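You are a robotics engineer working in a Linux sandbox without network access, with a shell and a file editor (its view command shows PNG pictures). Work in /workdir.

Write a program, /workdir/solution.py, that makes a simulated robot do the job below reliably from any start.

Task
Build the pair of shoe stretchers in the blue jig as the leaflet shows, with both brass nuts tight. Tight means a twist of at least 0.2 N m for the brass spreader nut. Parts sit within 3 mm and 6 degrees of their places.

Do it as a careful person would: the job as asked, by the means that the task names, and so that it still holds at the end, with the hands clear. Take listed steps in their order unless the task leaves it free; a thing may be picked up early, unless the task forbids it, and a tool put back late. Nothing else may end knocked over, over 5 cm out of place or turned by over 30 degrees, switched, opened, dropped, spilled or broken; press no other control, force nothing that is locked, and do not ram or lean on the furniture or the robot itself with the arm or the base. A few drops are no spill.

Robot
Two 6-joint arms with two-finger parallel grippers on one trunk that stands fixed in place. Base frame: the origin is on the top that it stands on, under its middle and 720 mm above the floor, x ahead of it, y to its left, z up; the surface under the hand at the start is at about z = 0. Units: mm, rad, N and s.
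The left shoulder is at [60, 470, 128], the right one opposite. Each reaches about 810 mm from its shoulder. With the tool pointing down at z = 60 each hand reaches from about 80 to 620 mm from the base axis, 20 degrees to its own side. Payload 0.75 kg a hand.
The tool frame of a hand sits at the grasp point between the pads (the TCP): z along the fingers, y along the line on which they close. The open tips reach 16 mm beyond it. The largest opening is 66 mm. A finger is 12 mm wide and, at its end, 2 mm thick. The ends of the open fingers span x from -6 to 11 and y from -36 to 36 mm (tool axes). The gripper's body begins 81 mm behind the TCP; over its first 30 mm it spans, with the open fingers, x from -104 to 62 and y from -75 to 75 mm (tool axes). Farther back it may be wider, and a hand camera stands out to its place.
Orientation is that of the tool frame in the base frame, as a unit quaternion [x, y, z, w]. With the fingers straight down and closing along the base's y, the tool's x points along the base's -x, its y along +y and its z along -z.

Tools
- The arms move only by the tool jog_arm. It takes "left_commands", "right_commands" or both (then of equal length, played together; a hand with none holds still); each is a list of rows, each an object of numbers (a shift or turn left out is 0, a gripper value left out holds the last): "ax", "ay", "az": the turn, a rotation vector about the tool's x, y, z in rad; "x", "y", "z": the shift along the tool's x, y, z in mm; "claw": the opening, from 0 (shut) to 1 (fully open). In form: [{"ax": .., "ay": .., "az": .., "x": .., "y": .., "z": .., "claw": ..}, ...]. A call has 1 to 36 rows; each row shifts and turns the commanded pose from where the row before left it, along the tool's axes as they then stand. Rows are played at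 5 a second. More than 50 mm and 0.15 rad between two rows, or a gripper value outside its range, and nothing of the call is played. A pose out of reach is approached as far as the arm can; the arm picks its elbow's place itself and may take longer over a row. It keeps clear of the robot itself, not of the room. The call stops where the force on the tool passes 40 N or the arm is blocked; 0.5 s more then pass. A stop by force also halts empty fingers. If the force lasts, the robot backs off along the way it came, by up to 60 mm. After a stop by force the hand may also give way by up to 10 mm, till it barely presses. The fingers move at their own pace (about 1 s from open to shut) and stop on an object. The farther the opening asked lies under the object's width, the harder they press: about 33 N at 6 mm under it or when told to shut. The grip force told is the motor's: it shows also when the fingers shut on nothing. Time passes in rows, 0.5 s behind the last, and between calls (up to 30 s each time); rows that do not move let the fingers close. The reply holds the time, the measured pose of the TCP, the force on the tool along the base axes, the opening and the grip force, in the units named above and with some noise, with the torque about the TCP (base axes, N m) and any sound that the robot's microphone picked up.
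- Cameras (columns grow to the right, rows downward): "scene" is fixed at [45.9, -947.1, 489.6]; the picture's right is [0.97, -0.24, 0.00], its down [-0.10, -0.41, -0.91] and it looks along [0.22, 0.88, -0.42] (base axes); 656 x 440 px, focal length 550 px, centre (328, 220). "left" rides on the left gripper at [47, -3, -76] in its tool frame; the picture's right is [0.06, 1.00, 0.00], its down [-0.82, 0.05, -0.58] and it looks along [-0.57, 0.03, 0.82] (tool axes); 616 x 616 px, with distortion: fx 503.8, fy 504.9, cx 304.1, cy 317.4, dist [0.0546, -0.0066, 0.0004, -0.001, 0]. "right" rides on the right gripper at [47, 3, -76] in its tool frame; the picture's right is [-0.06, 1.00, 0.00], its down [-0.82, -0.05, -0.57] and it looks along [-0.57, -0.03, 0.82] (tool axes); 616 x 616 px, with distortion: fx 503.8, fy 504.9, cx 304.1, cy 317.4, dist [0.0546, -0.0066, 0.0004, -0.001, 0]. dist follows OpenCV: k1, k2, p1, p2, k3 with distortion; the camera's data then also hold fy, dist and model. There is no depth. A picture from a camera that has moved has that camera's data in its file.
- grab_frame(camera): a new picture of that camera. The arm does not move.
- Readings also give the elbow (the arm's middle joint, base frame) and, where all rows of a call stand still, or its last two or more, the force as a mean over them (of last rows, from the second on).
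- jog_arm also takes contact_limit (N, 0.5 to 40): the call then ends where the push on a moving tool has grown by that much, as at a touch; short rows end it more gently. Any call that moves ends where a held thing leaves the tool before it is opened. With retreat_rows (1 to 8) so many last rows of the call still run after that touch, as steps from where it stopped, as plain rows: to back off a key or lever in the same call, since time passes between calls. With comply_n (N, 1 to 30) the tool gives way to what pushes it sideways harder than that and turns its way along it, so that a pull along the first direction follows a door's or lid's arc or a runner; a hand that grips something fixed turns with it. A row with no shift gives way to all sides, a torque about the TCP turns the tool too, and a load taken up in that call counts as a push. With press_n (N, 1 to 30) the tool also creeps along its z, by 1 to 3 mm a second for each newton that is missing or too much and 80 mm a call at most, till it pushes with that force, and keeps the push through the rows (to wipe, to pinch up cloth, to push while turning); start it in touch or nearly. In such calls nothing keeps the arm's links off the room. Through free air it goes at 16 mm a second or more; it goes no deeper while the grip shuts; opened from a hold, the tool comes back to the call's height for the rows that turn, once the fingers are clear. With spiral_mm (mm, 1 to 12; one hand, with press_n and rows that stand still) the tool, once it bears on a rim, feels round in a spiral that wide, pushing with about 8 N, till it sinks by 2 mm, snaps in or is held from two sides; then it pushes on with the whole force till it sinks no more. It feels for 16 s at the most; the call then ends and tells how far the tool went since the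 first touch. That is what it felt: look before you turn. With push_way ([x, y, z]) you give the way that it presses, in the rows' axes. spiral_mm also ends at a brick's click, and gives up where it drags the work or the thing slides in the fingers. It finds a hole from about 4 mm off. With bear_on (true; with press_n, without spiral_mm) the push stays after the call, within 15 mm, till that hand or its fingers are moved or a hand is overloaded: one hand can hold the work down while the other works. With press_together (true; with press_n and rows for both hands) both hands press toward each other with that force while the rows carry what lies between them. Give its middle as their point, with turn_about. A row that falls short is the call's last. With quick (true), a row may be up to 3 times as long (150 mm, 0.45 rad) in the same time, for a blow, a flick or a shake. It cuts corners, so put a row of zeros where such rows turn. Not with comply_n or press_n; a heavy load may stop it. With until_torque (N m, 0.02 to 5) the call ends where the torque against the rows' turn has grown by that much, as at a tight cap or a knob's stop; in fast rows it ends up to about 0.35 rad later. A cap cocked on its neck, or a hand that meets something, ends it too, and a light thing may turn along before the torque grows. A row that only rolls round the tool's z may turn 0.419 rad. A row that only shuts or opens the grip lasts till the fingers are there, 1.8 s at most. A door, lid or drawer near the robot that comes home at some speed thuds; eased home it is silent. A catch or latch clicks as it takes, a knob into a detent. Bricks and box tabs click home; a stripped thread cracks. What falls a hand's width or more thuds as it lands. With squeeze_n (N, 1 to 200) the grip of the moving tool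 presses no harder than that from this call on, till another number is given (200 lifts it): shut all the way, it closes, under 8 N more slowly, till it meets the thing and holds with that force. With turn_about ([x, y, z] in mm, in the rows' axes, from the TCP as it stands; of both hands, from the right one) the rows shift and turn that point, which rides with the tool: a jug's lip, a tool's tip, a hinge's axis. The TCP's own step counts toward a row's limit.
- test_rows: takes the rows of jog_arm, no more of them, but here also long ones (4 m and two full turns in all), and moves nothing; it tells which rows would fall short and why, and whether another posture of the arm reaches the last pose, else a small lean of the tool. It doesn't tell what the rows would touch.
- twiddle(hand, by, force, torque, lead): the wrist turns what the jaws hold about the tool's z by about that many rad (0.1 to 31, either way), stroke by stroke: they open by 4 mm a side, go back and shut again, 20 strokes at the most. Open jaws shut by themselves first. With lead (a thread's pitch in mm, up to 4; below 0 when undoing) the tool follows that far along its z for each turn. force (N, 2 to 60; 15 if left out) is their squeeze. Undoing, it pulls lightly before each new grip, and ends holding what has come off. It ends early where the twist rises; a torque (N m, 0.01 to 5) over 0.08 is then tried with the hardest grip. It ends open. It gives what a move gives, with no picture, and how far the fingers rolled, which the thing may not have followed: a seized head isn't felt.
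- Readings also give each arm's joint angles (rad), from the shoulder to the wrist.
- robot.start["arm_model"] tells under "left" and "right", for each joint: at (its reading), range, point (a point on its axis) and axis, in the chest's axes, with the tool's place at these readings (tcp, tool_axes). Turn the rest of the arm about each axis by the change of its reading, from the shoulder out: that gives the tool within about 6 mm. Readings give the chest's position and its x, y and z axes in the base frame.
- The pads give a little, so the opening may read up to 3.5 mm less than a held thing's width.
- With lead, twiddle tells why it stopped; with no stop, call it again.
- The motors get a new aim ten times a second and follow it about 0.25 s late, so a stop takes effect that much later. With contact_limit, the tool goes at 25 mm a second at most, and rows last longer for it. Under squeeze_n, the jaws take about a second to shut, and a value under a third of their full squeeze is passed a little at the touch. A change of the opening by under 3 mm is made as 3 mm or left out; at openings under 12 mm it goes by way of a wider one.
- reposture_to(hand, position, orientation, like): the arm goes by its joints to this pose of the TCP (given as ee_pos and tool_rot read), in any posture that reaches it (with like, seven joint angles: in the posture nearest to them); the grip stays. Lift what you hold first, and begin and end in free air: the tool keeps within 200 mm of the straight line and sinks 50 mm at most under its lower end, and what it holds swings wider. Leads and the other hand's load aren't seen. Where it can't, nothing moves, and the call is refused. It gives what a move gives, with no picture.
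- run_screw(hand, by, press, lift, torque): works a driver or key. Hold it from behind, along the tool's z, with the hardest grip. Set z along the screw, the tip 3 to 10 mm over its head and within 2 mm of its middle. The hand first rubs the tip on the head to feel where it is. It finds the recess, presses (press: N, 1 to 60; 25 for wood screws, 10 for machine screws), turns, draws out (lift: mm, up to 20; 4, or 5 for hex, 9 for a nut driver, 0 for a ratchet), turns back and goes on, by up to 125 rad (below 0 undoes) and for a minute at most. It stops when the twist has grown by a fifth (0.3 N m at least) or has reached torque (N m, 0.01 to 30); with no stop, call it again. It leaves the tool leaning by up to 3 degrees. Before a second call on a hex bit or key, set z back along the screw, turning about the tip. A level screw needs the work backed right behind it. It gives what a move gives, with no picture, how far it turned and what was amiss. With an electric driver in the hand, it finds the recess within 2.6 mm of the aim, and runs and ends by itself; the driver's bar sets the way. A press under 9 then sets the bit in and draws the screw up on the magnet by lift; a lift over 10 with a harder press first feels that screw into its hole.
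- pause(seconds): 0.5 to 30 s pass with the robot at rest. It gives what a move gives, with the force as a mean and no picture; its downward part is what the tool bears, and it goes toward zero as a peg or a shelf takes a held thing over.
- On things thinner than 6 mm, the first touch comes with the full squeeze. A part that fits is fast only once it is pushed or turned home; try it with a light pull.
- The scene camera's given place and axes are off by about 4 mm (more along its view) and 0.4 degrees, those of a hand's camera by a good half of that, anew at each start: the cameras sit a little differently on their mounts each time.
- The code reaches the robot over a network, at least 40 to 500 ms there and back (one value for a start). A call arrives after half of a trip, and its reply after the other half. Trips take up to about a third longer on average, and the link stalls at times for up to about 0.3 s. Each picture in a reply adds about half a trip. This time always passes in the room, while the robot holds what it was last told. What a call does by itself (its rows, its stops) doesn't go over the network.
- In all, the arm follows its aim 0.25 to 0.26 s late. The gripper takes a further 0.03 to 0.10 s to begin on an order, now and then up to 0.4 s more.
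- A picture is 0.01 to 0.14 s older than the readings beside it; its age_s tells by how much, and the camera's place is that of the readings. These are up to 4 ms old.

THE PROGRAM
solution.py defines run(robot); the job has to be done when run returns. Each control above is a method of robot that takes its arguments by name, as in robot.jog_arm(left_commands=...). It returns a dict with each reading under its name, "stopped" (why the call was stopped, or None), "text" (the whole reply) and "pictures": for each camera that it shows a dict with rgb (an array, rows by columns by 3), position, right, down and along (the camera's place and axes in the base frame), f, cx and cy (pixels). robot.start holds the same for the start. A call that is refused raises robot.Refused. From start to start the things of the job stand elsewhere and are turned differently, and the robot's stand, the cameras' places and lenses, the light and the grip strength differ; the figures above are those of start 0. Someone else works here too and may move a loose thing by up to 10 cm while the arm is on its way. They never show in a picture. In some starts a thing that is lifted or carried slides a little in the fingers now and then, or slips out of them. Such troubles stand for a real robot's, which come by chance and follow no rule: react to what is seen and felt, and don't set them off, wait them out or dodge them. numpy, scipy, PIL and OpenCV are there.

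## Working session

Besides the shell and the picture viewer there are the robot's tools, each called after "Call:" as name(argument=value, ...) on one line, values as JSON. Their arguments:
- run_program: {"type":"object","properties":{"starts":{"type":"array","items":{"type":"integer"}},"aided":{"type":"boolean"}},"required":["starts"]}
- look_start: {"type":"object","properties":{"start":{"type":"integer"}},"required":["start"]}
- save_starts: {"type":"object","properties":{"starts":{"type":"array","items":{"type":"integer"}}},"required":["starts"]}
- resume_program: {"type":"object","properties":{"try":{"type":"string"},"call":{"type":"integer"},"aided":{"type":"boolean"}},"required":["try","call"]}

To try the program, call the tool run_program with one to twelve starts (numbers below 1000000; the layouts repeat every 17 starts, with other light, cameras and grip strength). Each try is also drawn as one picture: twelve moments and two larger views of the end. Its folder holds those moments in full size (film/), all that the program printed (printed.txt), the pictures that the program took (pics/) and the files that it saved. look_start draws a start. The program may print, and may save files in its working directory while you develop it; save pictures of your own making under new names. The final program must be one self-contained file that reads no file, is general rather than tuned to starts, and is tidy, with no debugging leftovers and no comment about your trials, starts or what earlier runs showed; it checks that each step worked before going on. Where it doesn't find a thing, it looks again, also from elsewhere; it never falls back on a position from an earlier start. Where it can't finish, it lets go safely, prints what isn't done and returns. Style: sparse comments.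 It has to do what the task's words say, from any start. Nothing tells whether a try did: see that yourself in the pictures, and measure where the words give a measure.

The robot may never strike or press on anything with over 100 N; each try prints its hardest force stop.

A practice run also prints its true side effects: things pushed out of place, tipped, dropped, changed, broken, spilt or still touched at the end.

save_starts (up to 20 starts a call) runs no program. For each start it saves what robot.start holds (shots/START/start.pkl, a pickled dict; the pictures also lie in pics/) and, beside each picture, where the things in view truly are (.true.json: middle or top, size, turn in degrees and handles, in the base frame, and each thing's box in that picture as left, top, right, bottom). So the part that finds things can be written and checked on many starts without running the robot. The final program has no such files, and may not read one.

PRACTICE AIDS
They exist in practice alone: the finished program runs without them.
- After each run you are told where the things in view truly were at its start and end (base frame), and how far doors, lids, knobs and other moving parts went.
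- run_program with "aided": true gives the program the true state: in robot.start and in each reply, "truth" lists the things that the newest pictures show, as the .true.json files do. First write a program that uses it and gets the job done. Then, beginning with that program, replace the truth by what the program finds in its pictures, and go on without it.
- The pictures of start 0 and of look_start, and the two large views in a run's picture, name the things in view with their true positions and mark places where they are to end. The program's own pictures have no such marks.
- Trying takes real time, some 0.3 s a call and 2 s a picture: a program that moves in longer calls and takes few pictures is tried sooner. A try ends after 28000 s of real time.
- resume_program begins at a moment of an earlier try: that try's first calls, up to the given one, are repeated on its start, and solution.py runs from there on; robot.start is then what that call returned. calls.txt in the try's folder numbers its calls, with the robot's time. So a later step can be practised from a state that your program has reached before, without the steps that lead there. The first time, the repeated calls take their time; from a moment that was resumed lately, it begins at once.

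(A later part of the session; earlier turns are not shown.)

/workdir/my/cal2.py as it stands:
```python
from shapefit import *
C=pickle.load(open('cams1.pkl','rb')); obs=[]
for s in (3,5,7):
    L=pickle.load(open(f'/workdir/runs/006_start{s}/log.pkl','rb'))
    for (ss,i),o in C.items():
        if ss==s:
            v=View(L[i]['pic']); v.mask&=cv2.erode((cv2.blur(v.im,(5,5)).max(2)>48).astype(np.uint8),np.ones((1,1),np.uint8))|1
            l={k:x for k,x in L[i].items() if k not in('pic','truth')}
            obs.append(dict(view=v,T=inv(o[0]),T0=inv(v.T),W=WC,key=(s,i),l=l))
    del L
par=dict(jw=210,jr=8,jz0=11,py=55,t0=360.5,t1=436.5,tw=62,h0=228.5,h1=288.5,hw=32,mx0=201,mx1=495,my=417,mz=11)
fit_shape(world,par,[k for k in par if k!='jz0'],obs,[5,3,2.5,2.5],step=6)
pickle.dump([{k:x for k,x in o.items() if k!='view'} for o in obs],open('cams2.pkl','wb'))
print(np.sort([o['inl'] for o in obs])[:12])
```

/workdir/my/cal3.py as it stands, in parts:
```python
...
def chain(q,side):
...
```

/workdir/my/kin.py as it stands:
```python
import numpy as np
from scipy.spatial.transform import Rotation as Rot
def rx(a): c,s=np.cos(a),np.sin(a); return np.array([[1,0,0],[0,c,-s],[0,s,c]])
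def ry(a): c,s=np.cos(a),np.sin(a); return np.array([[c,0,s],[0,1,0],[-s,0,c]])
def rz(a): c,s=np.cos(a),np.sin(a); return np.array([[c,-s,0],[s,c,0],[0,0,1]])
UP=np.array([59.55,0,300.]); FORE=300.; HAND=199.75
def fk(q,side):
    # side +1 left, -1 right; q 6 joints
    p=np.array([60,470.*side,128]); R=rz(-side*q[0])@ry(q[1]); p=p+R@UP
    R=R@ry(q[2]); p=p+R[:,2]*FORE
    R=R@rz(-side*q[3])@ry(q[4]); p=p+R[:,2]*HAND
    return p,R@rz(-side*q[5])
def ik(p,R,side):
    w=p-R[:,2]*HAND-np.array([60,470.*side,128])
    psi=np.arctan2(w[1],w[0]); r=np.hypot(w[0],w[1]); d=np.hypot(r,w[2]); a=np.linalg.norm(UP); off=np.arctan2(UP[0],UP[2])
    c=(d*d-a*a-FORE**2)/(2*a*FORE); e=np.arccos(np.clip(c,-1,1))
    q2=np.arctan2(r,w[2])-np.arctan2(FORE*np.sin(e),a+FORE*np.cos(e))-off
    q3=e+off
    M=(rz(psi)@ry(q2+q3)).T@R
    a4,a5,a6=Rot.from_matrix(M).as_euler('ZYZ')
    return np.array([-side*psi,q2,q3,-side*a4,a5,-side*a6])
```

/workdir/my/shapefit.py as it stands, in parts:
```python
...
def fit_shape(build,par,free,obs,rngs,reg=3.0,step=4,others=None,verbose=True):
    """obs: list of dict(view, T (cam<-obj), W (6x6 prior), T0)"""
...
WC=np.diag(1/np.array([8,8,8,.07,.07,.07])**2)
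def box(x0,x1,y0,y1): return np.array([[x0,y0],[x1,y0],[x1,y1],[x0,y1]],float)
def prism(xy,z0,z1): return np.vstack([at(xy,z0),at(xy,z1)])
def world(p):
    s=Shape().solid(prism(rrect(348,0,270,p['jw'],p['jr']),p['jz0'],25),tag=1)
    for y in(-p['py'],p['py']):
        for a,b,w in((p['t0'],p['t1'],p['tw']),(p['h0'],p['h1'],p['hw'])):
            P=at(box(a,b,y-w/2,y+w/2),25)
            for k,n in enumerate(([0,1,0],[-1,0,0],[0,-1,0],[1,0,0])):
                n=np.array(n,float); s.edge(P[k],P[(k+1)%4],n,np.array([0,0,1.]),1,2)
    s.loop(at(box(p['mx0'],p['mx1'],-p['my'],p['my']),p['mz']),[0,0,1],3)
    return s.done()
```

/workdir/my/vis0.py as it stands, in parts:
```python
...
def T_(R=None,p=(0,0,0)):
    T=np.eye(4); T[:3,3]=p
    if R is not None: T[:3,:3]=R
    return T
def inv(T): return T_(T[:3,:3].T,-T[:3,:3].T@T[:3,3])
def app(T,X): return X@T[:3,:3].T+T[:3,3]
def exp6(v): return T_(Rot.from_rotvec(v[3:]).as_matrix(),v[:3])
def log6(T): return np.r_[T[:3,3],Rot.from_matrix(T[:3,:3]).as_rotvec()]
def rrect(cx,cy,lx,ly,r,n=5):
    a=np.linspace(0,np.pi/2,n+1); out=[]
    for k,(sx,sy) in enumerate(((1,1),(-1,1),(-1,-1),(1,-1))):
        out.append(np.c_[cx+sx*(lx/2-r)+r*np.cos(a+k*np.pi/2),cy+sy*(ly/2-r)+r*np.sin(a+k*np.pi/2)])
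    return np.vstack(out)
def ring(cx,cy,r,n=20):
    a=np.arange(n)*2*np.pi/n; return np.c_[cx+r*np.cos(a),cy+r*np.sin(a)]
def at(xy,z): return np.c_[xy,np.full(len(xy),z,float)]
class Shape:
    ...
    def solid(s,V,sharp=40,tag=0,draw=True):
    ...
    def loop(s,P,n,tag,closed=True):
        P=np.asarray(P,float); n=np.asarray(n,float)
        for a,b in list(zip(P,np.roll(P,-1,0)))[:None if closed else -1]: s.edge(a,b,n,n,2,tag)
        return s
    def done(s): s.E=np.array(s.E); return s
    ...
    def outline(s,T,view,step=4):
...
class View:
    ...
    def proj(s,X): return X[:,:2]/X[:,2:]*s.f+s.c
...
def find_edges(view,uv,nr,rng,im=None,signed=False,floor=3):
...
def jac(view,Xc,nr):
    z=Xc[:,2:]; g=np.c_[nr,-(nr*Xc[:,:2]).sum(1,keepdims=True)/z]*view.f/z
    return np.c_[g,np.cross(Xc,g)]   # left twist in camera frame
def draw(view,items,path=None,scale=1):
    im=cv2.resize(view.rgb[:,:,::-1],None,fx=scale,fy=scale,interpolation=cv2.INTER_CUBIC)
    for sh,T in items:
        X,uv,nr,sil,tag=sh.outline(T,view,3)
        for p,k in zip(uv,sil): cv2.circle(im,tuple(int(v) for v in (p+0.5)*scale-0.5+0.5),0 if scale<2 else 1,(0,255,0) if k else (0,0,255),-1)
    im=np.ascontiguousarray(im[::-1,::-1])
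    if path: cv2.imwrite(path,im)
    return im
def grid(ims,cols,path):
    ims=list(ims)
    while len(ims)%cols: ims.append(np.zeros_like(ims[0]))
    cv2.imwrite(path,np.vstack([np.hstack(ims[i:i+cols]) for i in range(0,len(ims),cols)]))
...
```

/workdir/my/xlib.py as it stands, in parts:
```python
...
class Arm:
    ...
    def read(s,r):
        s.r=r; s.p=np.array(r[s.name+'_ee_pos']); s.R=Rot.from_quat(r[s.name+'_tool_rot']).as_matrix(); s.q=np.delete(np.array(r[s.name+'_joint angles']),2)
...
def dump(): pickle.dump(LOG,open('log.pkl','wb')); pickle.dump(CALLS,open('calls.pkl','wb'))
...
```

```bash
cd /workdir/my; python3 - <<'E'
import re
s=open('shapefit.py').read()
s=s.replace("s=Shape().solid(prism(rrect(348,0,270,p['jw'],p['jr']),p['jz0'],25),tag=1)","s=Shape().solid(prism(rrect(348,0,270,p['jw'],p['jr']),11,25),draw=False); s.loop(at(rrect(348,0,270,p['jw'],p['jr']),25),[0,0,1],1)")
open('shapefit.py','w').write(s)
s=open('cal2.py').read()
s=s.replace("v.mask&=cv2.erode((cv2.blur(v.im,(5,5)).max(2)>48).astype(np.uint8),np.ones((1,1),np.uint8))|1","v.mask&=fingermask(v)")
s=s.replace("[5,3,2.5,2.5]","[8,6,4,3,2.5,2.5]")
s+='''
sh=world(par)
O=sorted(obs,key=lambda o:o['inl'])
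grid([cv2.resize(draw(o['view'],[(sh,o['T'])]),None,fx=.7,fy=.7,interpolation=cv2.INTER_AREA) for o in O[:8]],4,'a.png')
'''
open('cal2.py','w').write(s)
open('vis0.py','a').write('''
def fingermask(v):
    m=np.ones(v.mask.shape,np.uint8)
    cv2.fillPoly(m,[np.array(p) for p in ([[0,225],[140,185],[165,268],[40,616],[0,616]],[[616,225],[468,185],[452,255],[565,616],[616,616]])],0)
    return m
''')
E
time python3 cal2.py; python3 cal3.py; python3 - <<'E'
E
```

```text
med 0.163 inl 0.956 jw=209.77(0.03) jr=7.82(0.10) py=54.98(0.01) t0=360.36(0.02) t1=436.97(0.02) tw=62.53(0.02) h0=228.45(0.02) h1=288.91(0.02) hw=32.46(0.02) mx0=201.54(0.01) mx1=494.04(0.03) my=416.64(0.23) mz=10.75(0.04)
[0.25 0.36 0.37 0.39 0.41 0.41 0.42 0.47 0.54 0.54 0.57 0.62]
3 left 31 [46.9325, -2.7172, -75.3855, -0.4899, -0.462, 1.4595] [0.4  0.31 0.15 0.   0.   0.  ]
    [ 10.73   8.44  -4.55 -23.98  -3.42 -36.23] [ 3.39  6.03 11.44  4.02  7.11  4.26]
3 right 28 [47.0277, 2.8145, -75.6297, -0.4691, -0.4979, 1.5743] [0.24 0.26 0.17 0.   0.   0.  ]
    [ 10.83 -16.68  22.91  15.11 -39.17  58.74] [ 5.68 15.06 22.69  6.62 11.7   7.52]
5 left 32 [47.0695, -2.8456, -75.4789, -0.4904, -0.4618, 1.461] [0.25 0.36 0.16 0.   0.   0.  ]
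    [  6.89 -28.96  31.8   32.8  -41.02  -7.63] [ 8.76 15.13 26.01  5.95 15.84 11.87]
5 right 32 [46.9986, 2.7774, -75.7103, -0.4692, -0.4979, 1.5752] [0.32 0.25 0.18 0.   0.   0.  ]
    [-32.04 -16.2    2.96  72.42  19.4  -29.97] [ 5.28  7.24 10.87  3.09  6.06  7.66]
7 left 26 [47.01, -2.6387, -75.3797, -0.4908, -0.4614, 1.459] [0.4  0.36 0.18 0.   0.   0.  ]
    [  3.97   4.83 -17.3   -4.24  15.42  30.36] [ 2.46  7.25 13.93  3.32  6.98  5.  ]
7 right 32 [47.019, 2.8324, -75.6402, -0.4693, -0.4977, 1.5739] [0.3  0.28 0.22 0.   0.   0.  ]
    [ 17.9    4.83 -14.23 -33.9   11.84  22.72] [ 4.1   6.23 10.25  2.29  6.11  3.59]
real	0m19.584s
user	0m19.452s
sys	0m1.017s
```

```bash
cd /workdir/my; cat > cal4.py <<'E'
from cal3 import *
def torques(q,side):
    P,A=chain(q,side); p,R=fk(q,side)
    masses=[(0.8,P[1]+(P[2]-P[1])*0.7,1),(0.32,P[2]+(P[4]-P[2])*0.35,2),(0.45,P[2]+(P[4]-P[2])*0.85,3),(0.75,P[4]+R[:,2]*90,4),(0.1,p+R@[-60,0,-100],5)]
    t=np.zeros(6)
    for m,c,k in masses:
        for j in range(k+1): t[j]+=A[j]@np.cross((c-P[j])/1000,[0,0,-9.81*m])
    return t
def features(l,side,Tc,use):
    # twist (camera frame, T_true = Tc*exp(d)) per parameter
    q=ik(l['p'],l['R'],side); q=np.where(np.abs(q-l['q'])<0.05,q,l['q']); P,A=chain(q,side); Rc=Tc[:3,:3]; c=Tc[:3,3]
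    J=np.array([np.r_[Rc.T@np.cross(a,c-p),Rc.T@a] for p,a in zip(P,A)]).T
    F={}; t=torques(q,side); lag=ik(l['cp'],l['cR'],side)-q
    for k in range(3): F[f'mp{k}']=(np.eye(6)[k],2.5); F[f'mr{k}']=(np.eye(6)[3+k]/1000,5)
    for j in range(6):
        F[f'o{j+1}']=(J[:,j]/1000,40)
        if 'g' in use and j>0: F[f'g{j+1}']=(J[:,j]*t[j]/1000,20)
        if 'b' in use and j>2: F[f'b{j+1}']=(J[:,j]*np.tanh(t[j]/0.03)/1000,20)
        if 'l' in use: F[f'l{j+1}']=(J[:,j]*np.tanh((lag[j]-l['mlag'][j])/0.004)/1000,20)
        if 's' in use: F[f's{j+1}']=(J[:,j]*np.sin(q[j])/1000,20); F[f'c{j+1}']=(J[:,j]*np.cos(q[j])/1000,20)
        if 'k' in use: F[f'k{j+1}']=(J[:,j]*(q[j]-[.7,.2,1.3,0,1.6,0][j])/1000,20)
    if 'w' in use:
        for k in range(3):
            e=np.eye(3)[k]; F[f'wp{k}']=(np.r_[Rc.T@e,0,0,0],1 if k<2 else 2)
            if k<2 and 'W' in use: F[f'wr{k}']=(np.r_[Rc.T@np.cross(e,c-P[0]),Rc.T@e]/1000,10)
    return F
def fit(O,side,use,show=False):
    ml=np.mean([ik(o['l']['cp'],o['l']['cR'],side)-o['l']['q'] for o in O],0)
    rows=[]
    for o in O:
        o['l']['mlag']=ml; Tc=inv(o['T0']); F=features(o['l'],side,Tc,use); Tt=inv(o['T'])
        C=np.linalg.inv(o['H']+1e-4*np.eye(6))*4+np.diag(np.array([.3,.3,.3,.001,.001,.001])**2)
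        rows.append((np.array([f[0] for f in F.values()]).T,Tc,Tt,np.linalg.inv(C)))
    sd=np.array([f[1] for f in F.values()]); x=np.zeros(len(sd)); w=np.ones(len(O))
    for it in range(10):
        H=np.diag(1/sd**2); g=-H@x; R=[]
        for (J,Tc,Tt,W),wi,o in zip(rows,w,O):
            r=log6(inv(Tc@exp6(J@x))@Tt); H=H+wi*J.T@W@J; g=g+wi*J.T@W@r; R.append(r); o['pred']=Tc@exp6(J@x)
        x=x+np.linalg.solve(H,g); m=np.array([r@a[3]@r for r,a in zip(R,rows)]); w=1/(1+m/(2*np.median(m)))
    R=np.array(R); e=np.sqrt(np.diag(np.linalg.inv(H)))
    if show: print('     ',' '.join(f'{k}={v:.1f}' for k,v,s in zip(F,x,e) if abs(v)>2.5*s))
    return np.median(m),np.median(np.abs(R),0)*[1,1,1,1000,1000,1000]*1.48
if __name__=='__main__':
  for use in sys.argv[1:]:
    print('==',use)
    for s in (3,5,7):
      for hand,side in(('left',1),('right',-1)):
        O=[o for o in obs if o['key'][0]==s and o['l']['hand']==hand and o['inl']>0.7]
        m,r=fit(O,side,use,'!' in use); print(s,hand,len(O),round(m,1),r)
E
python3 cal4.py - w wg wgb wgl wgbl\! wgblk wgbls wWgbl
```

```text
== -
3 left 31 8.2 [1.01 1.25 0.74 4.76 3.73 1.39]
3 right 26 15.4 [1.87 1.82 0.53 4.62 4.59 1.72]
5 left 32 34.5 [3.28 2.61 1.56 6.43 6.11 2.57]
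5 right 32 7.8 [1.   1.41 0.48 4.98 4.41 1.28]
7 left 26 1.4 [0.39 0.5  0.3  1.02 1.68 0.52]
7 right 32 4.7 [0.99 1.12 0.4  4.39 2.97 1.  ]
== w
3 left 31 3.9 [1.12 0.87 0.7  2.83 3.18 1.35]
3 right 26 2.1 [0.68 0.6  0.25 2.02 1.99 0.66]
5 left 32 5.1 [1.19 0.91 0.5  3.37 2.76 1.09]
5 right 32 3.3 [0.85 0.85 0.24 2.82 2.7  1.06]
7 left 26 1.3 [0.29 0.38 0.35 0.87 1.51 0.48]
7 right 32 2.7 [0.53 0.87 0.34 2.75 2.93 0.81]
== wg
3 left 31 3.9 [1.   0.9  0.66 2.86 3.34 1.07]
3 right 26 1.9 [0.7  0.71 0.21 2.59 2.66 0.83]
5 left 32 5.3 [1.2  0.95 0.46 3.56 2.89 1.12]
5 right 32 2.9 [0.85 0.72 0.21 2.69 2.79 0.98]
7 left 26 1.1 [0.24 0.36 0.3  0.72 1.27 0.5 ]
7 right 32 2.7 [0.55 0.75 0.35 2.79 2.81 0.71]
== wgb
3 left 31 3.6 [0.99 0.9  0.63 2.67 3.42 1.01]
3 right 26 1.8 [0.71 0.78 0.22 2.56 2.47 0.65]
5 left 32 4.9 [1.2  0.95 0.45 3.13 3.07 1.06]
5 right 32 2.5 [0.83 0.68 0.23 2.58 2.54 0.99]
7 left 26 1.1 [0.24 0.35 0.3  0.75 1.27 0.46]
7 right 32 2.4 [0.54 0.74 0.33 2.87 2.76 0.81]
== wgl
3 left 31 3.6 [1.04 0.98 0.61 2.99 3.12 1.11]
3 right 26 1.8 [0.78 0.87 0.14 2.79 2.5  0.89]
5 left 32 4.7 [1.27 0.9  0.55 3.85 2.98 0.91]
5 right 32 2.7 [0.83 0.64 0.27 2.76 2.54 0.96]
7 left 26 1.0 [0.24 0.35 0.3  0.65 1.23 0.48]
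7 right 32 2.4 [0.5  0.8  0.36 2.49 2.86 0.65]
== wgbl!
      mp0=1.4 mr0=2.5 mp2=1.5 o1=3.3 o2=8.1 o4=-20.2 o5=-9.4 o6=-42.9 wp0=-2.2 wp1=-2.0 wp2=2.6
3 left 31 3.8 [1.03 0.97 0.59 2.41 3.32 1.05]
      mp0=1.1 o4=19.2 o5=-28.0 o6=48.0 wp0=-4.8
3 right 26 1.7 [0.8  0.9  0.16 2.76 2.33 0.91]
      mp0=-1.7 mp2=-4.6 o1=-10.6 o4=37.6 o5=-40.9 o6=-23.2 wp0=-8.8 wp1=2.5
5 left 32 4.6 [1.29 0.9  0.55 3.45 3.06 1.01]
      mp1=-1.6 mp2=-3.0 o1=-21.1 o4=67.8 o5=10.3 o6=-18.7 wp0=2.6 wp1=-3.6
5 right 32 2.5 [0.81 0.61 0.25 2.64 2.47 1.07]
      mp0=-1.4 mp1=1.1 o4=-4.2 o5=8.8 o6=28.2
7 left 26 0.9 [0.25 0.33 0.29 0.64 1.15 0.55]
      mp1=2.9 mp2=-1.9 o1=7.9 o4=-30.3 o6=13.4 wp0=-3.0 wp1=1.8
7 right 32 2.2 [0.53 0.77 0.36 2.6  2.72 0.79]
== wgblk
3 left 31 3.5 [0.87 0.91 0.65 2.88 2.87 1.11]
3 right 26 1.7 [0.78 0.7  0.17 2.43 2.46 0.9 ]
5 left 32 4.6 [1.23 0.86 0.58 3.43 2.52 1.4 ]
5 right 32 2.3 [0.81 0.64 0.29 2.37 2.13 1.1 ]
7 left 26 1.0 [0.27 0.31 0.22 0.6  1.14 0.35]
7 right 32 2.2 [0.54 0.72 0.35 2.24 2.49 0.71]
== wgbls
3 left 31 3.4 [0.77 0.88 0.65 2.75 2.63 1.19]
3 right 26 1.6 [0.78 0.69 0.18 2.55 2.32 0.91]
5 left 32 4.0 [1.25 0.82 0.65 3.44 2.6  1.32]
5 right 32 2.1 [0.77 0.62 0.26 2.53 2.14 1.09]
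7 left 26 0.9 [0.25 0.31 0.19 0.74 0.91 0.37]
7 right 32 2.0 [0.48 0.66 0.31 1.94 2.21 0.65]
== wWgbl
3 left 31 1.0 [0.37 0.37 0.23 0.9  1.11 0.27]
3 right 26 2.0 [0.81 0.8  0.2  1.95 2.34 0.92]
5 left 32 1.9 [0.66 0.8  0.23 1.61 1.29 1.01]
5 right 32 1.3 [0.48 0.31 0.27 1.42 1.67 0.88]
7 left 26 1.1 [0.24 0.34 0.29 0.76 1.2  0.54]
7 right 32 0.9 [0.46 0.53 0.14 1.5  1.52 0.41]
```

```bash
cd /workdir/my; python3 - <<'E'
s=open('cal4.py').read()
s=s.replace("    return F\n","""    if 'd' in use:
        for k,(e,n) in enumerate(((P[2]-P[1],'Lu'),(P[4]-P[2],'Lf'),(P[5]-P[4],'Lh'))):
            F[n]=(np.r_[Rc.T@e/np.linalg.norm(e),0,0,0],2)
    if 'a' in use:
        for j in range(1,6):
            e=np.cross(A[j-1] if j!=2 else P[2]-P[1],A[j]); e/=np.linalg.norm(e)
            F[f'al{j+1}']=(np.r_[Rc.T@np.cross(e,c-P[j]),Rc.T@e]/1000,8); F[f'a{j+1}']=(np.r_[Rc.T@e,0,0,0],1.5); F[f'd{j+1}']=(np.r_[Rc.T@A[j],0,0,0],1.5)
    return F
""").replace("1 if k<2 else 2","4")
open('cal4.py','w').write(s)
E
python3 cal4.py wW\! wWg wWd\! wWda wWdl wWdb wWdk wWdagblks
```

```text
== wW!
      mp0=1.4 mr0=3.1 mp2=2.0 o1=4.2 o3=4.5 o4=-15.2 o5=-9.6 o6=-42.0 wp1=-1.4 wr1=-7.0 wp2=2.9
3 left 31 1.0 [0.29 0.38 0.28 0.97 1.17 0.47]
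      mp0=0.9 o1=-5.4 o3=-11.1 o4=19.9 o5=-29.4 o6=41.2 wp0=-9.4
3 right 26 0.9 [0.42 0.37 0.16 1.46 1.22 0.48]
      mp0=-1.5 mr0=1.4 mp2=-3.7 o1=-12.8 o4=42.8 o5=-42.4 o6=-24.9 wp0=-9.5 wp1=3.4 wr1=-8.1 wp2=1.9
5 left 32 1.0 [0.49 0.48 0.29 0.91 1.38 0.86]
      mp1=-1.6 mp2=-3.3 o1=-19.3 o4=64.4 o5=10.0 o6=-17.1 wp0=2.6 wp1=-4.3 wr1=5.4
5 right 32 1.0 [0.4  0.32 0.18 0.93 1.5  0.79]
      mp0=-1.5 mp1=1.3 o3=-7.4 o4=-3.6 o5=8.3 o6=28.7
7 left 26 1.3 [0.24 0.38 0.36 0.97 1.46 0.52]
      mp0=-0.8 mp1=2.9 mp2=-1.9 o1=7.0 o4=-27.1 o5=-3.0 o6=13.1 wp0=-2.8 wp1=1.8
7 right 32 0.9 [0.41 0.61 0.14 1.72 0.86 0.54]
== wWg
3 left 31 1.0 [0.28 0.35 0.24 0.96 1.04 0.43]
3 right 26 0.7 [0.46 0.36 0.17 1.24 1.11 0.67]
5 left 32 0.9 [0.45 0.36 0.22 0.72 1.11 0.82]
5 right 32 0.9 [0.42 0.29 0.31 1.   1.3  0.7 ]
7 left 26 1.0 [0.22 0.36 0.28 0.67 1.41 0.43]
7 right 32 1.0 [0.33 0.53 0.18 1.63 0.92 0.48]
== wWd!
      mp0=1.4 mr0=3.0 o1=4.3 o3=4.7 o4=-15.2 o5=-9.7 o6=-41.8 wr1=-7.0 wp2=3.0
3 left 31 0.9 [0.31 0.39 0.29 0.94 1.15 0.49]
      mp0=0.9 o1=-5.4 o3=-11.0 o4=19.8 o5=-29.4 o6=41.2 wp0=-9.6
3 right 26 0.8 [0.43 0.38 0.2  1.47 1.21 0.47]
      mp0=-1.5 mr0=1.4 o1=-12.6 o4=42.7 o5=-42.5 o6=-24.8 wp0=-9.5 wp1=3.6 wr1=-8.2 wp2=2.1
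5 left 32 1.0 [0.47 0.5  0.28 0.95 1.36 0.82]
      o1=-19.2 o4=64.2 o5=10.0 o6=-17.0 wp1=-5.0 wr1=5.4 wp2=2.1
5 right 32 0.9 [0.43 0.28 0.22 0.96 1.35 0.77]
      mp0=-1.5 o3=-7.0 o4=-3.7 o5=8.3 o6=28.6
7 left 26 1.2 [0.25 0.39 0.29 1.02 1.44 0.49]
      mp0=-0.8 o1=7.1 o4=-27.2 o5=-3.0 o6=13.2 wp0=-3.4
7 right 32 0.9 [0.44 0.55 0.16 1.91 0.93 0.58]
== wWda
3 left 31 1.1 [0.25 0.37 0.23 0.88 1.16 0.45]
3 right 26 0.6 [0.42 0.32 0.16 1.2  1.18 0.51]
5 left 32 0.8 [0.46 0.42 0.18 0.92 1.24 0.51]
5 right 32 0.7 [0.42 0.33 0.21 1.02 1.31 0.67]
7 left 26 1.0 [0.35 0.37 0.19 1.02 1.27 0.55]
7 right 32 0.7 [0.39 0.5  0.18 1.81 0.95 0.56]
== wWdl
3 left 31 1.0 [0.31 0.36 0.27 0.81 1.26 0.37]
3 right 26 0.8 [0.39 0.33 0.19 1.38 1.42 0.57]
5 left 32 1.0 [0.43 0.47 0.24 0.9  1.48 0.78]
5 right 32 0.9 [0.4  0.31 0.2  0.93 1.34 0.73]
7 left 26 1.1 [0.24 0.36 0.27 1.06 1.42 0.44]
7 right 32 0.9 [0.45 0.57 0.17 1.93 0.87 0.51]
== wWdb
3 left 31 0.9 [0.28 0.38 0.27 0.92 1.14 0.51]
3 right 26 0.8 [0.42 0.39 0.19 1.36 1.29 0.56]
5 left 32 0.9 [0.5  0.5  0.27 0.99 1.18 0.81]
5 right 32 0.9 [0.4  0.29 0.21 0.86 1.28 0.81]
7 left 26 1.1 [0.22 0.39 0.26 1.1  1.33 0.47]
7 right 32 0.9 [0.45 0.5  0.16 1.87 0.77 0.39]
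== wWdk
3 left 31 1.1 [0.29 0.37 0.29 0.97 0.95 0.43]
3 right 26 0.8 [0.47 0.35 0.2  1.22 1.31 0.57]
5 left 32 0.9 [0.36 0.39 0.25 0.9  1.15 0.57]
5 right 32 0.9 [0.37 0.31 0.2  0.99 1.23 0.67]
7 left 26 0.9 [0.23 0.38 0.25 0.71 1.33 0.34]
7 right 32 0.9 [0.42 0.54 0.17 1.69 1.05 0.48]
== wWdagblks
3 left 31 0.8 [0.26 0.36 0.17 0.94 1.   0.4 ]
3 right 26 0.5 [0.38 0.27 0.13 1.08 1.08 0.54]
5 left 32 0.6 [0.33 0.34 0.2  0.75 0.89 0.58]
5 right 32 0.6 [0.42 0.32 0.17 0.92 1.41 0.59]
7 left 26 0.7 [0.31 0.3  0.19 0.6  0.99 0.26]
7 right 32 0.7 [0.38 0.48 0.16 1.44 0.86 0.48]
```

```bash
cd /workdir/my
cat > cal5.py <<'E'
from shapefit import *
import cal4
from cal4 import *
WP=dict(jw=209.8,jr=7.8,py=55,t0=360.4,t1=436.95,tw=62.5,h0=228.45,h1=288.9,hw=32.5,mx0=201.5,mx1=494.05,my=416.6,mz=10.75)
out={}
for s in (3,5,7):
    L=pickle.load(open(f'/workdir/runs/006_start{s}/log.pkl','rb'))
    for hand,side in(('left',1),('right',-1)):
        good={o['key'][1]:o for o in obs if o['key'][0]==s and o['l']['hand']==hand and o['inl']>0.7}; O=[]
        for i,l in enumerate(L):
            if l['hand']!=hand: continue
            v=View(l['pic']); v.mask&=fingermask(v)
            o=dict(view=v,T0=inv(v.T),T=inv(v.T),H=np.zeros((6,6)),l=l,i=i)
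            if i in good: o['T']=good[i]['T']; o['H']=good[i]['H']
            O.append(o)
        for rnd in range(3):
            fit([o for o in O],side,'wWg') if False else None
            A=[o for o in O if o['H'].any()]; B=[o for o in O if not o['H'].any()]
            for o in B: o['H']=np.zeros((6,6))
            cal4.fit(A+B,side,'wWg')
            P=[dict(view=o['view'],T=inv(o['pred']),T0=inv(o['pred']),W=np.diag(1/np.array([1,1,1,.003,.003,.003])**2)) for o in O]
            fit_shape(world,dict(WP),[],P,[6,4,2.5] if rnd==0 else [3,2.5],verbose=rnd==2)
            for o,p in zip(O,P): o['T']=p['T']; o['H']=p['H'] if p['inl']>0.4 else np.zeros((6,6))
        for o in O: out[s,o['i']]=(inv(o['T']),o['pred'])
        print(s,hand,np.array([np.linalg.norm(log6(o['T']@o['pred'])[:3]) for o in O if o['l']['tag']!='jig']))
pickle.dump(out,open('cams3.pkl','wb'))
E
sed -i 's/w=1\/(1+m\/(2\*np.median(m)))/w=1\/(1+m\/(2*np.median([a for a,o in zip(m,O) if o["H"].any()])))/' cal4.py; time python3 cal5.py
python3 - <<'E'
import pickle,cv2,numpy as np
from vis0 import *
ims=[]
for s,i,c,h in ((5,87,(300,340),130),(3,90,(330,320),130),(3,95,(300,350),160),(5,89,(290,330),160),(3,93,(290,350),160),(5,94,(310,360),110),(5,97,(320,350),110),(7,100,(360,340),110)):
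    im=pickle.load(open(f'/workdir/runs/006_start{s}/log.pkl','rb'))[i]['pic']['rgb'][::-1,::-1,::-1]
    ims.append(cv2.resize((255*(im[c[1]-h:c[1]+h,c[0]-h:c[0]+h]/255)**0.7).astype(np.uint8),(450,450),interpolation=cv2.INTER_CUBIC))
grid(ims,4,'a.png')
E
```

```text
med 0.146 inl 0.965 
3 left [0.23 0.12 0.24 1.3  0.2  0.64 0.98 0.23 0.49 0.08 0.27 0.15 0.24 0.18 0.33 0.39 0.2  0.12 0.25 0.93 0.16 0.65 0.12 0.41 0.27 0.26]
med 0.153 inl 0.951 
3 right [0.36 0.64 0.49 0.59 0.39 0.7  2.09 0.18 0.22 0.64 0.26 0.69 0.74 0.17 0.4  0.51]
med 0.142 inl 0.97 
5 left [0.22 0.42 0.25 0.73 0.36 0.21 0.83 0.14 0.   0.19 0.13 0.18 0.15 0.12 0.1  0.22 0.35 0.12 0.86 0.33 0.46 1.04]
med 0.15 inl 0.965 
5 right [0.2  0.   0.13 0.01 0.23 0.16 0.79 0.41 0.45 1.36 0.42 0.11 0.2  0.35 1.58 0.51 0.55 0.22 0.58]
med 0.142 inl 0.969 
7 left [0.37 0.25 0.4  1.33 0.52 0.08 0.57 0.24 0.27 0.15 0.18 0.4  0.15 0.17 0.16 0.05 0.14 0.29 0.16 0.37 0.17 0.33 0.69 0.51 0.11]
med 0.137 inl 0.963 
7 right [0.26 0.47 0.35 0.16 0.45 0.43 0.21 0.4  0.31 0.14 0.02 0.17 0.15 0.21 0.74 0.92 0.22 0.17]
real	0m9.090s
user	0m9.393s
sys	0m0.937s
```

View /workdir/my/a.png

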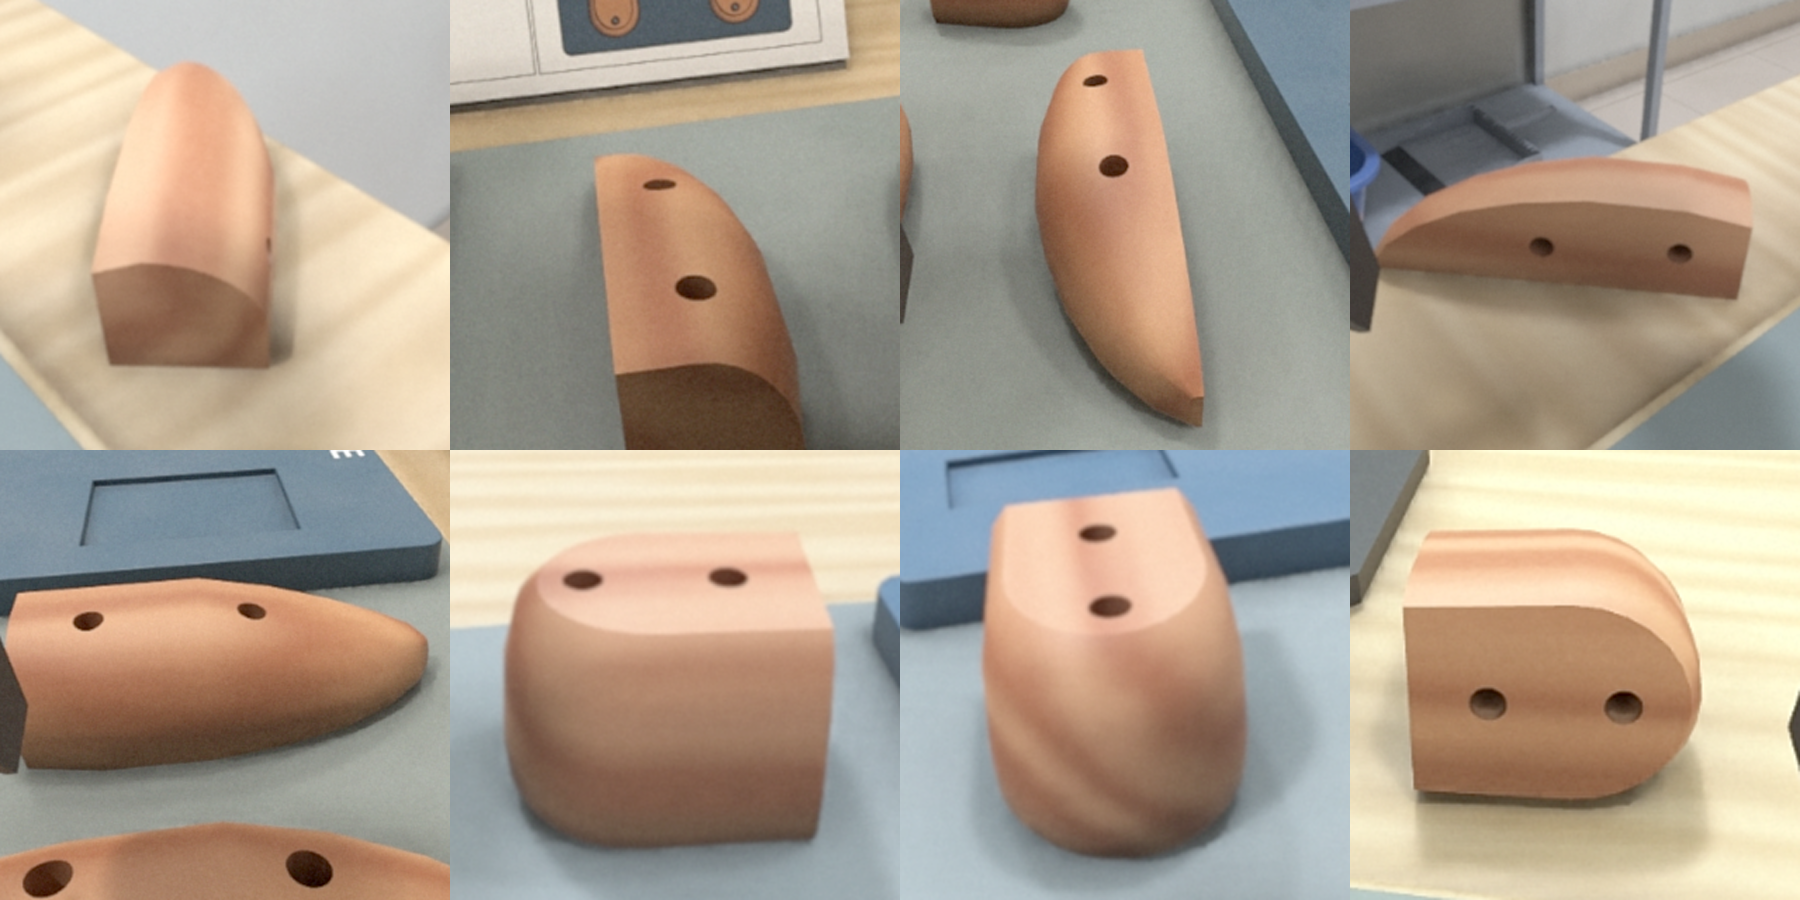

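```bash
cd /workdir/my; cat > parts0.py <<'E'
from shapefit import *
from kin import rx,ry,rz
def top_of(eq,xy):
    up=eq[eq[:,2]>0.05]; return np.c_[xy,(-(xy@up[:,:2].T+up[:,3])/up[:,2]).min(1)]
NT=9
TP=dict(hx0=15,hy0=16,hx1=58,hy1=14,hr=3.5,**{f'x{i}':v for i,v in enumerate([0,15,30,45,60,75,88,98,105])},**{f'w{i}':v for i,v in enumerate([29,31.5,33,33,31,26,19,11,3])},**{f'h{i}':v for i,v in enumerate([30,31,32,33,29,24,18.5,13,8])},
  u0=.88,u1=.98,u3=.96,u4=.85,v5=.9,v6=.97,v7=.995,v2=.38)
def toe(p,m=1):
    sec=np.array([(0,0),(p['u0'],0),(p['u1'],.2),(1,p['v2']),(p['u3'],.58),(p['u4'],.76),(.66,p['v5']),(.45,p['v6']),(.22,p['v7']),(0,1)])
    s=Shape().solid(np.vstack([np.c_[np.full(len(sec),p[f'x{i}']),sec*[m*p[f'w{i}'],p[f'h{i}']]] for i in range(NT)]),sharp=50)
    for k in '01':
        c=ring(p['hx'+k],m*p['hy'+k],p['hr'],16); s.loop(top_of(s.solids[0],c),[0,0,1],1); s.loop(at(c,0),[0,0,-1],1)
    return s.done()
HZ=[0,8,16,25,34,42]
HP=dict(hx0=-15,hx1=-42,hr=3.5,H=42,**{f'a{i}':v for i,v in enumerate([20,22,23,23,21.5,18.5])},**{f'L{i}':v for i,v in enumerate([51,54,55,55,53,49])},c0=31,c5=31,f5=0)
def heel(p):
    a=np.linspace(-np.pi/2,np.pi/2,15); V=[]
    for i,z in enumerate(HZ):
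        c=p['c0']+(p['c5']-p['c0'])*z/42; xy=np.c_[-c-(p[f'L{i}']-c)*np.cos(a),p[f'a{i}']*np.sin(a)]; f=p['f5']*z/42
        V.append(at(np.vstack([xy,[[f,p[f'a{i}']],[f,-p[f'a{i}']]]]),z*p['H']/42))
    s=Shape().solid(np.vstack(V),sharp=50)
    for k in '01':
        c=ring(p['hx'+k],0,p['hr'],16); s.loop(at(c,p['H']),[0,0,1],1); s.loop(at(c,0),[0,0,-1],1)
    return s.done()
WPp=dict(lx=30,ly=40,r=5,z0=19,H=27,f=0.8,b0=6.5,b1=9,sx=15,hr=3.5)
def wedge(p):
    f=p['f']; s=Shape().solid(np.vstack([at(rrect(0,0,p['lx']-2*d,p['ly']-2*d,p['r']-d,4),z) for d,z in((f,p['z0']),(0,p['z0']+f),(0,p['H']-f),(f,p['H']))]),sharp=60)
    s.solid(np.vstack([at(box(-p['sx'],p['sx'],-b,b),z) for b,z in((p['b0'],0),(p['b1'],p['z0']+0.4))]))
    c=ring(0,0,p['hr'],16); s.loop(at(c,p['H']),[0,0,1],1); s.loop(at(c,0),[0,0,-1],1)
    return s.done()
NP=dict(r=12.6,H=12,hr=3)
def nut(p):
    s=Shape().solid(prism(ring(0,0,p['r'],32),0,p['H'])); c=ring(0,0,p['hr'],16); s.loop(at(c,p['H']),[0,0,1],1); s.loop(at(c,0),[0,0,-1],1)
    return s.done()
SP=dict(t=4,hl=58,hw=30,t0=132,L=206,tw=60,r=4,u0=54,u1=58,u2=132,u3=136,uw=28,uh=22,ty=8,tz=14,tr=4,p0=12,p1=39,ph=27,p2=157,y2=26,h2=27,p3=200,y3=24,h3=19,pr=3,pt=1.8,pc=3,sx=175,sr=3,sh=57,st=2.2)
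def pin(x,y,z0,z1,r,rt,c): return np.vstack([at(ring(x,y,r,16),z0),at(ring(x,y,r,16),z1-c),at(ring(x,y,rt,16),z1)])
def spine(p):
    s=Shape()
    s.solid(prism(rrect(p['hl']/2,0,p['hl'],p['hw'],p['r'],4),0,p['t'])); s.solid(prism(rrect((p['t0']+p['L'])/2,0,p['L']-p['t0'],p['tw'],p['r'],4),0,p['t']))
    for a,b in(('u0','u1'),('u2','u3')): s.solid(prism(box(p[a],p[b],-p['uw']/2,p['uw']/2),p['t']-1,p['uh']))
    for m in(-1,1):
        c=ring(m*p['ty'],p['tz'],p['tr'],20); s.solid(np.vstack([np.c_[np.full(20,x),c] for x in(p['u1']-1,p['u2']+1)]))
    for x,y,h in((p['p0'],0,p['ph']),(p['p1'],0,p['ph']),(p['p2'],p['y2'],p['h2']),(p['p2'],-p['y2'],p['h2']),(p['p3'],p['y3'],p['h3']),(p['p3'],-p['y3'],p['h3'])):
        s.solid(pin(x,y,p['t']-1,h,p['pr'],p['pt'],p['pc']),sharp=50)
    s.solid(pin(p['sx'],0,p['t']-1,p['sh'],p['sr'],p['st'],1),sharp=40)
    return s.done()
CAM=pickle.load(open('/workdir/my/cams3.pkl','rb'))
_L={}
def views(s,idx):
    if s not in _L: _L[s]=pickle.load(open(f'/workdir/runs/006_start{s}/log.pkl','rb'))
    out=[]
    for i in idx:
        v=View(_L[s][i]['pic']); v.mask&=fingermask(v); v.T=CAM[s,i][0]; out.append(v)
    return out
def fit_obj(sh,To,V,rngs,W=WC*0.01):
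    for rng in rngs:
        Js=[];rs=[];ws=[]
        for v in V:
            T=inv(v.T)@To; X,uv,nr,sil,tag=sh.outline(T,v)
            if len(X)<3: continue
            off,w=find_edges(v,uv,nr,rng); g=jac(v,app(T,X),nr)[:,:3]@T[:3,:3]
            Js.append(np.c_[g,np.cross(X,g)]); rs.append(off); ws.append(w)
        J=np.vstack(Js); r=np.concatenate(rs); w0=np.concatenate(ws); d=np.zeros(6); s=max(rng/2,0.6)
        for it in range(6):
            w=w0/(1+((r-J@d)/s)**2)**2/s**2/4; d=np.linalg.solve(J.T@(J*w[:,None])+W,J.T@(w*r)); s=max(s*0.75,rng/8,0.6)
        To=To@exp6(d)
    return To,(w0/(1+((r-J@d)/1.5)**2)).mean()
def pose(c,R,mid): return T_(R,np.array(c,float)-R@mid)
def joint(build,par,free,groups,rounds,sig=(0.5,0.0015)):
    W=np.diag(1/np.array([sig[0]]*3+[sig[1]]*3)**2)
    for k,rng in enumerate(rounds):
        sh=build(par); obs=[]
        for g in groups:
            g['T'],g['sc']=fit_obj(sh,g['T'],g['V'],[rng,rng]); g['obs']=[dict(view=v,T=inv(v.T)@g['T'],T0=inv(v.T)@g['T'],W=W) for v in g['V']]; obs+=g['obs']
        fit_shape(build,par,free,obs,[rng],reg=0.3 if k>2 else 1,step=3,verbose=k==len(rounds)-1)
    for g in groups: print('   ',g['T'][:3,3],Rot.from_matrix(g['T'][:3,:3]).as_euler('ZYX',degrees=True),round(g['sc'],2))
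    return obs
def show(sh,obs,path,n=8,half=150,size=460):
    ims=[]
    for k in np.linspace(0,len(obs)-1,n).astype(int):
        o=obs[k]; sc=size/half/2; im=draw(o['view'],[(sh,o['T'])],scale=sc); c=(615-o['view'].proj(app(o['T'],np.vstack(sh.V))))*sc; c=((c.min(0)+c.max(0))/2).astype(int)
        im=cv2.copyMakeBorder(im,size,size,size,size,0); ims.append(im[c[1]+size//2:c[1]+size//2+size,c[0]+size//2:c[0]+size//2+size])
    grid(ims,4,path)
def best_of(sh,c,mid,Rs,V):
    r=[fit_obj(sh,pose(c,R,mid),V,[20,12,8,5]) for R in Rs]; return max(r,key=lambda a:a[1])[0]
d2=np.radians
E
cat > fit_spine.py <<'E'
from parts0 import *
G=[dict(V=views(s,range(32,39)),T=T_(None,[240,175,11])) for s in(3,5,7)]
p=dict(SP)
obs=joint(spine,p,[k for k in p if k not in()],G,[8,8,6,6,5,4,4,3,3,3,2.5,2.5,2.5])
pickle.dump(p,open('spine.pkl','wb')); show(spine(p),obs,'a.png',4,260,920); im=cv2.imread('a.png'); cv2.imwrite('a.png',np.vstack([im[:,:1840],im[:,1840:]]))
E
time python3 fit_spine.py
```

```text
med 0.454 inl 0.721 t=3.68(0.05) hl=57.72(0.08) hw=29.38(0.04) t0=132.13(0.05) L=205.86(0.07) tw=59.47(0.04) r=4.61(0.10) u0=52.29(0.06) u1=56.40(0.05) u2=133.28(0.05) u3=137.59(0.06) uw=27.29(0.07) uh=20.57(0.06) ty=7.85(0.02) tz=15.00(0.06) tr=3.85(0.01) p0=10.44(0.09) p1=35.83(0.09) ph=29.05(0.12) p2=157.97(0.05) y2=25.03(0.03) h2=30.32(0.08) p3=201.25(0.09) y3=23.59(0.06) h3=20.94(0.16) pr=2.99(0.02) pt=1.62(0.03) pc=3.34(0.14) sx=175.29(0.07) sr=2.33(0.07) sh=56.56(0.13) st=2.41(0.06)
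    [239.65 175.27  11.14] [-0.04  0.04  0.21] 0.69
    [239.76 175.36  11.45] [-0.02  0.11  0.08] 0.72
    [239.77 175.3   11.34] [-0.01  0.1   0.2 ] 0.72
real	0m35.288s
user	0m35.080s
sys	0m0.480s
```

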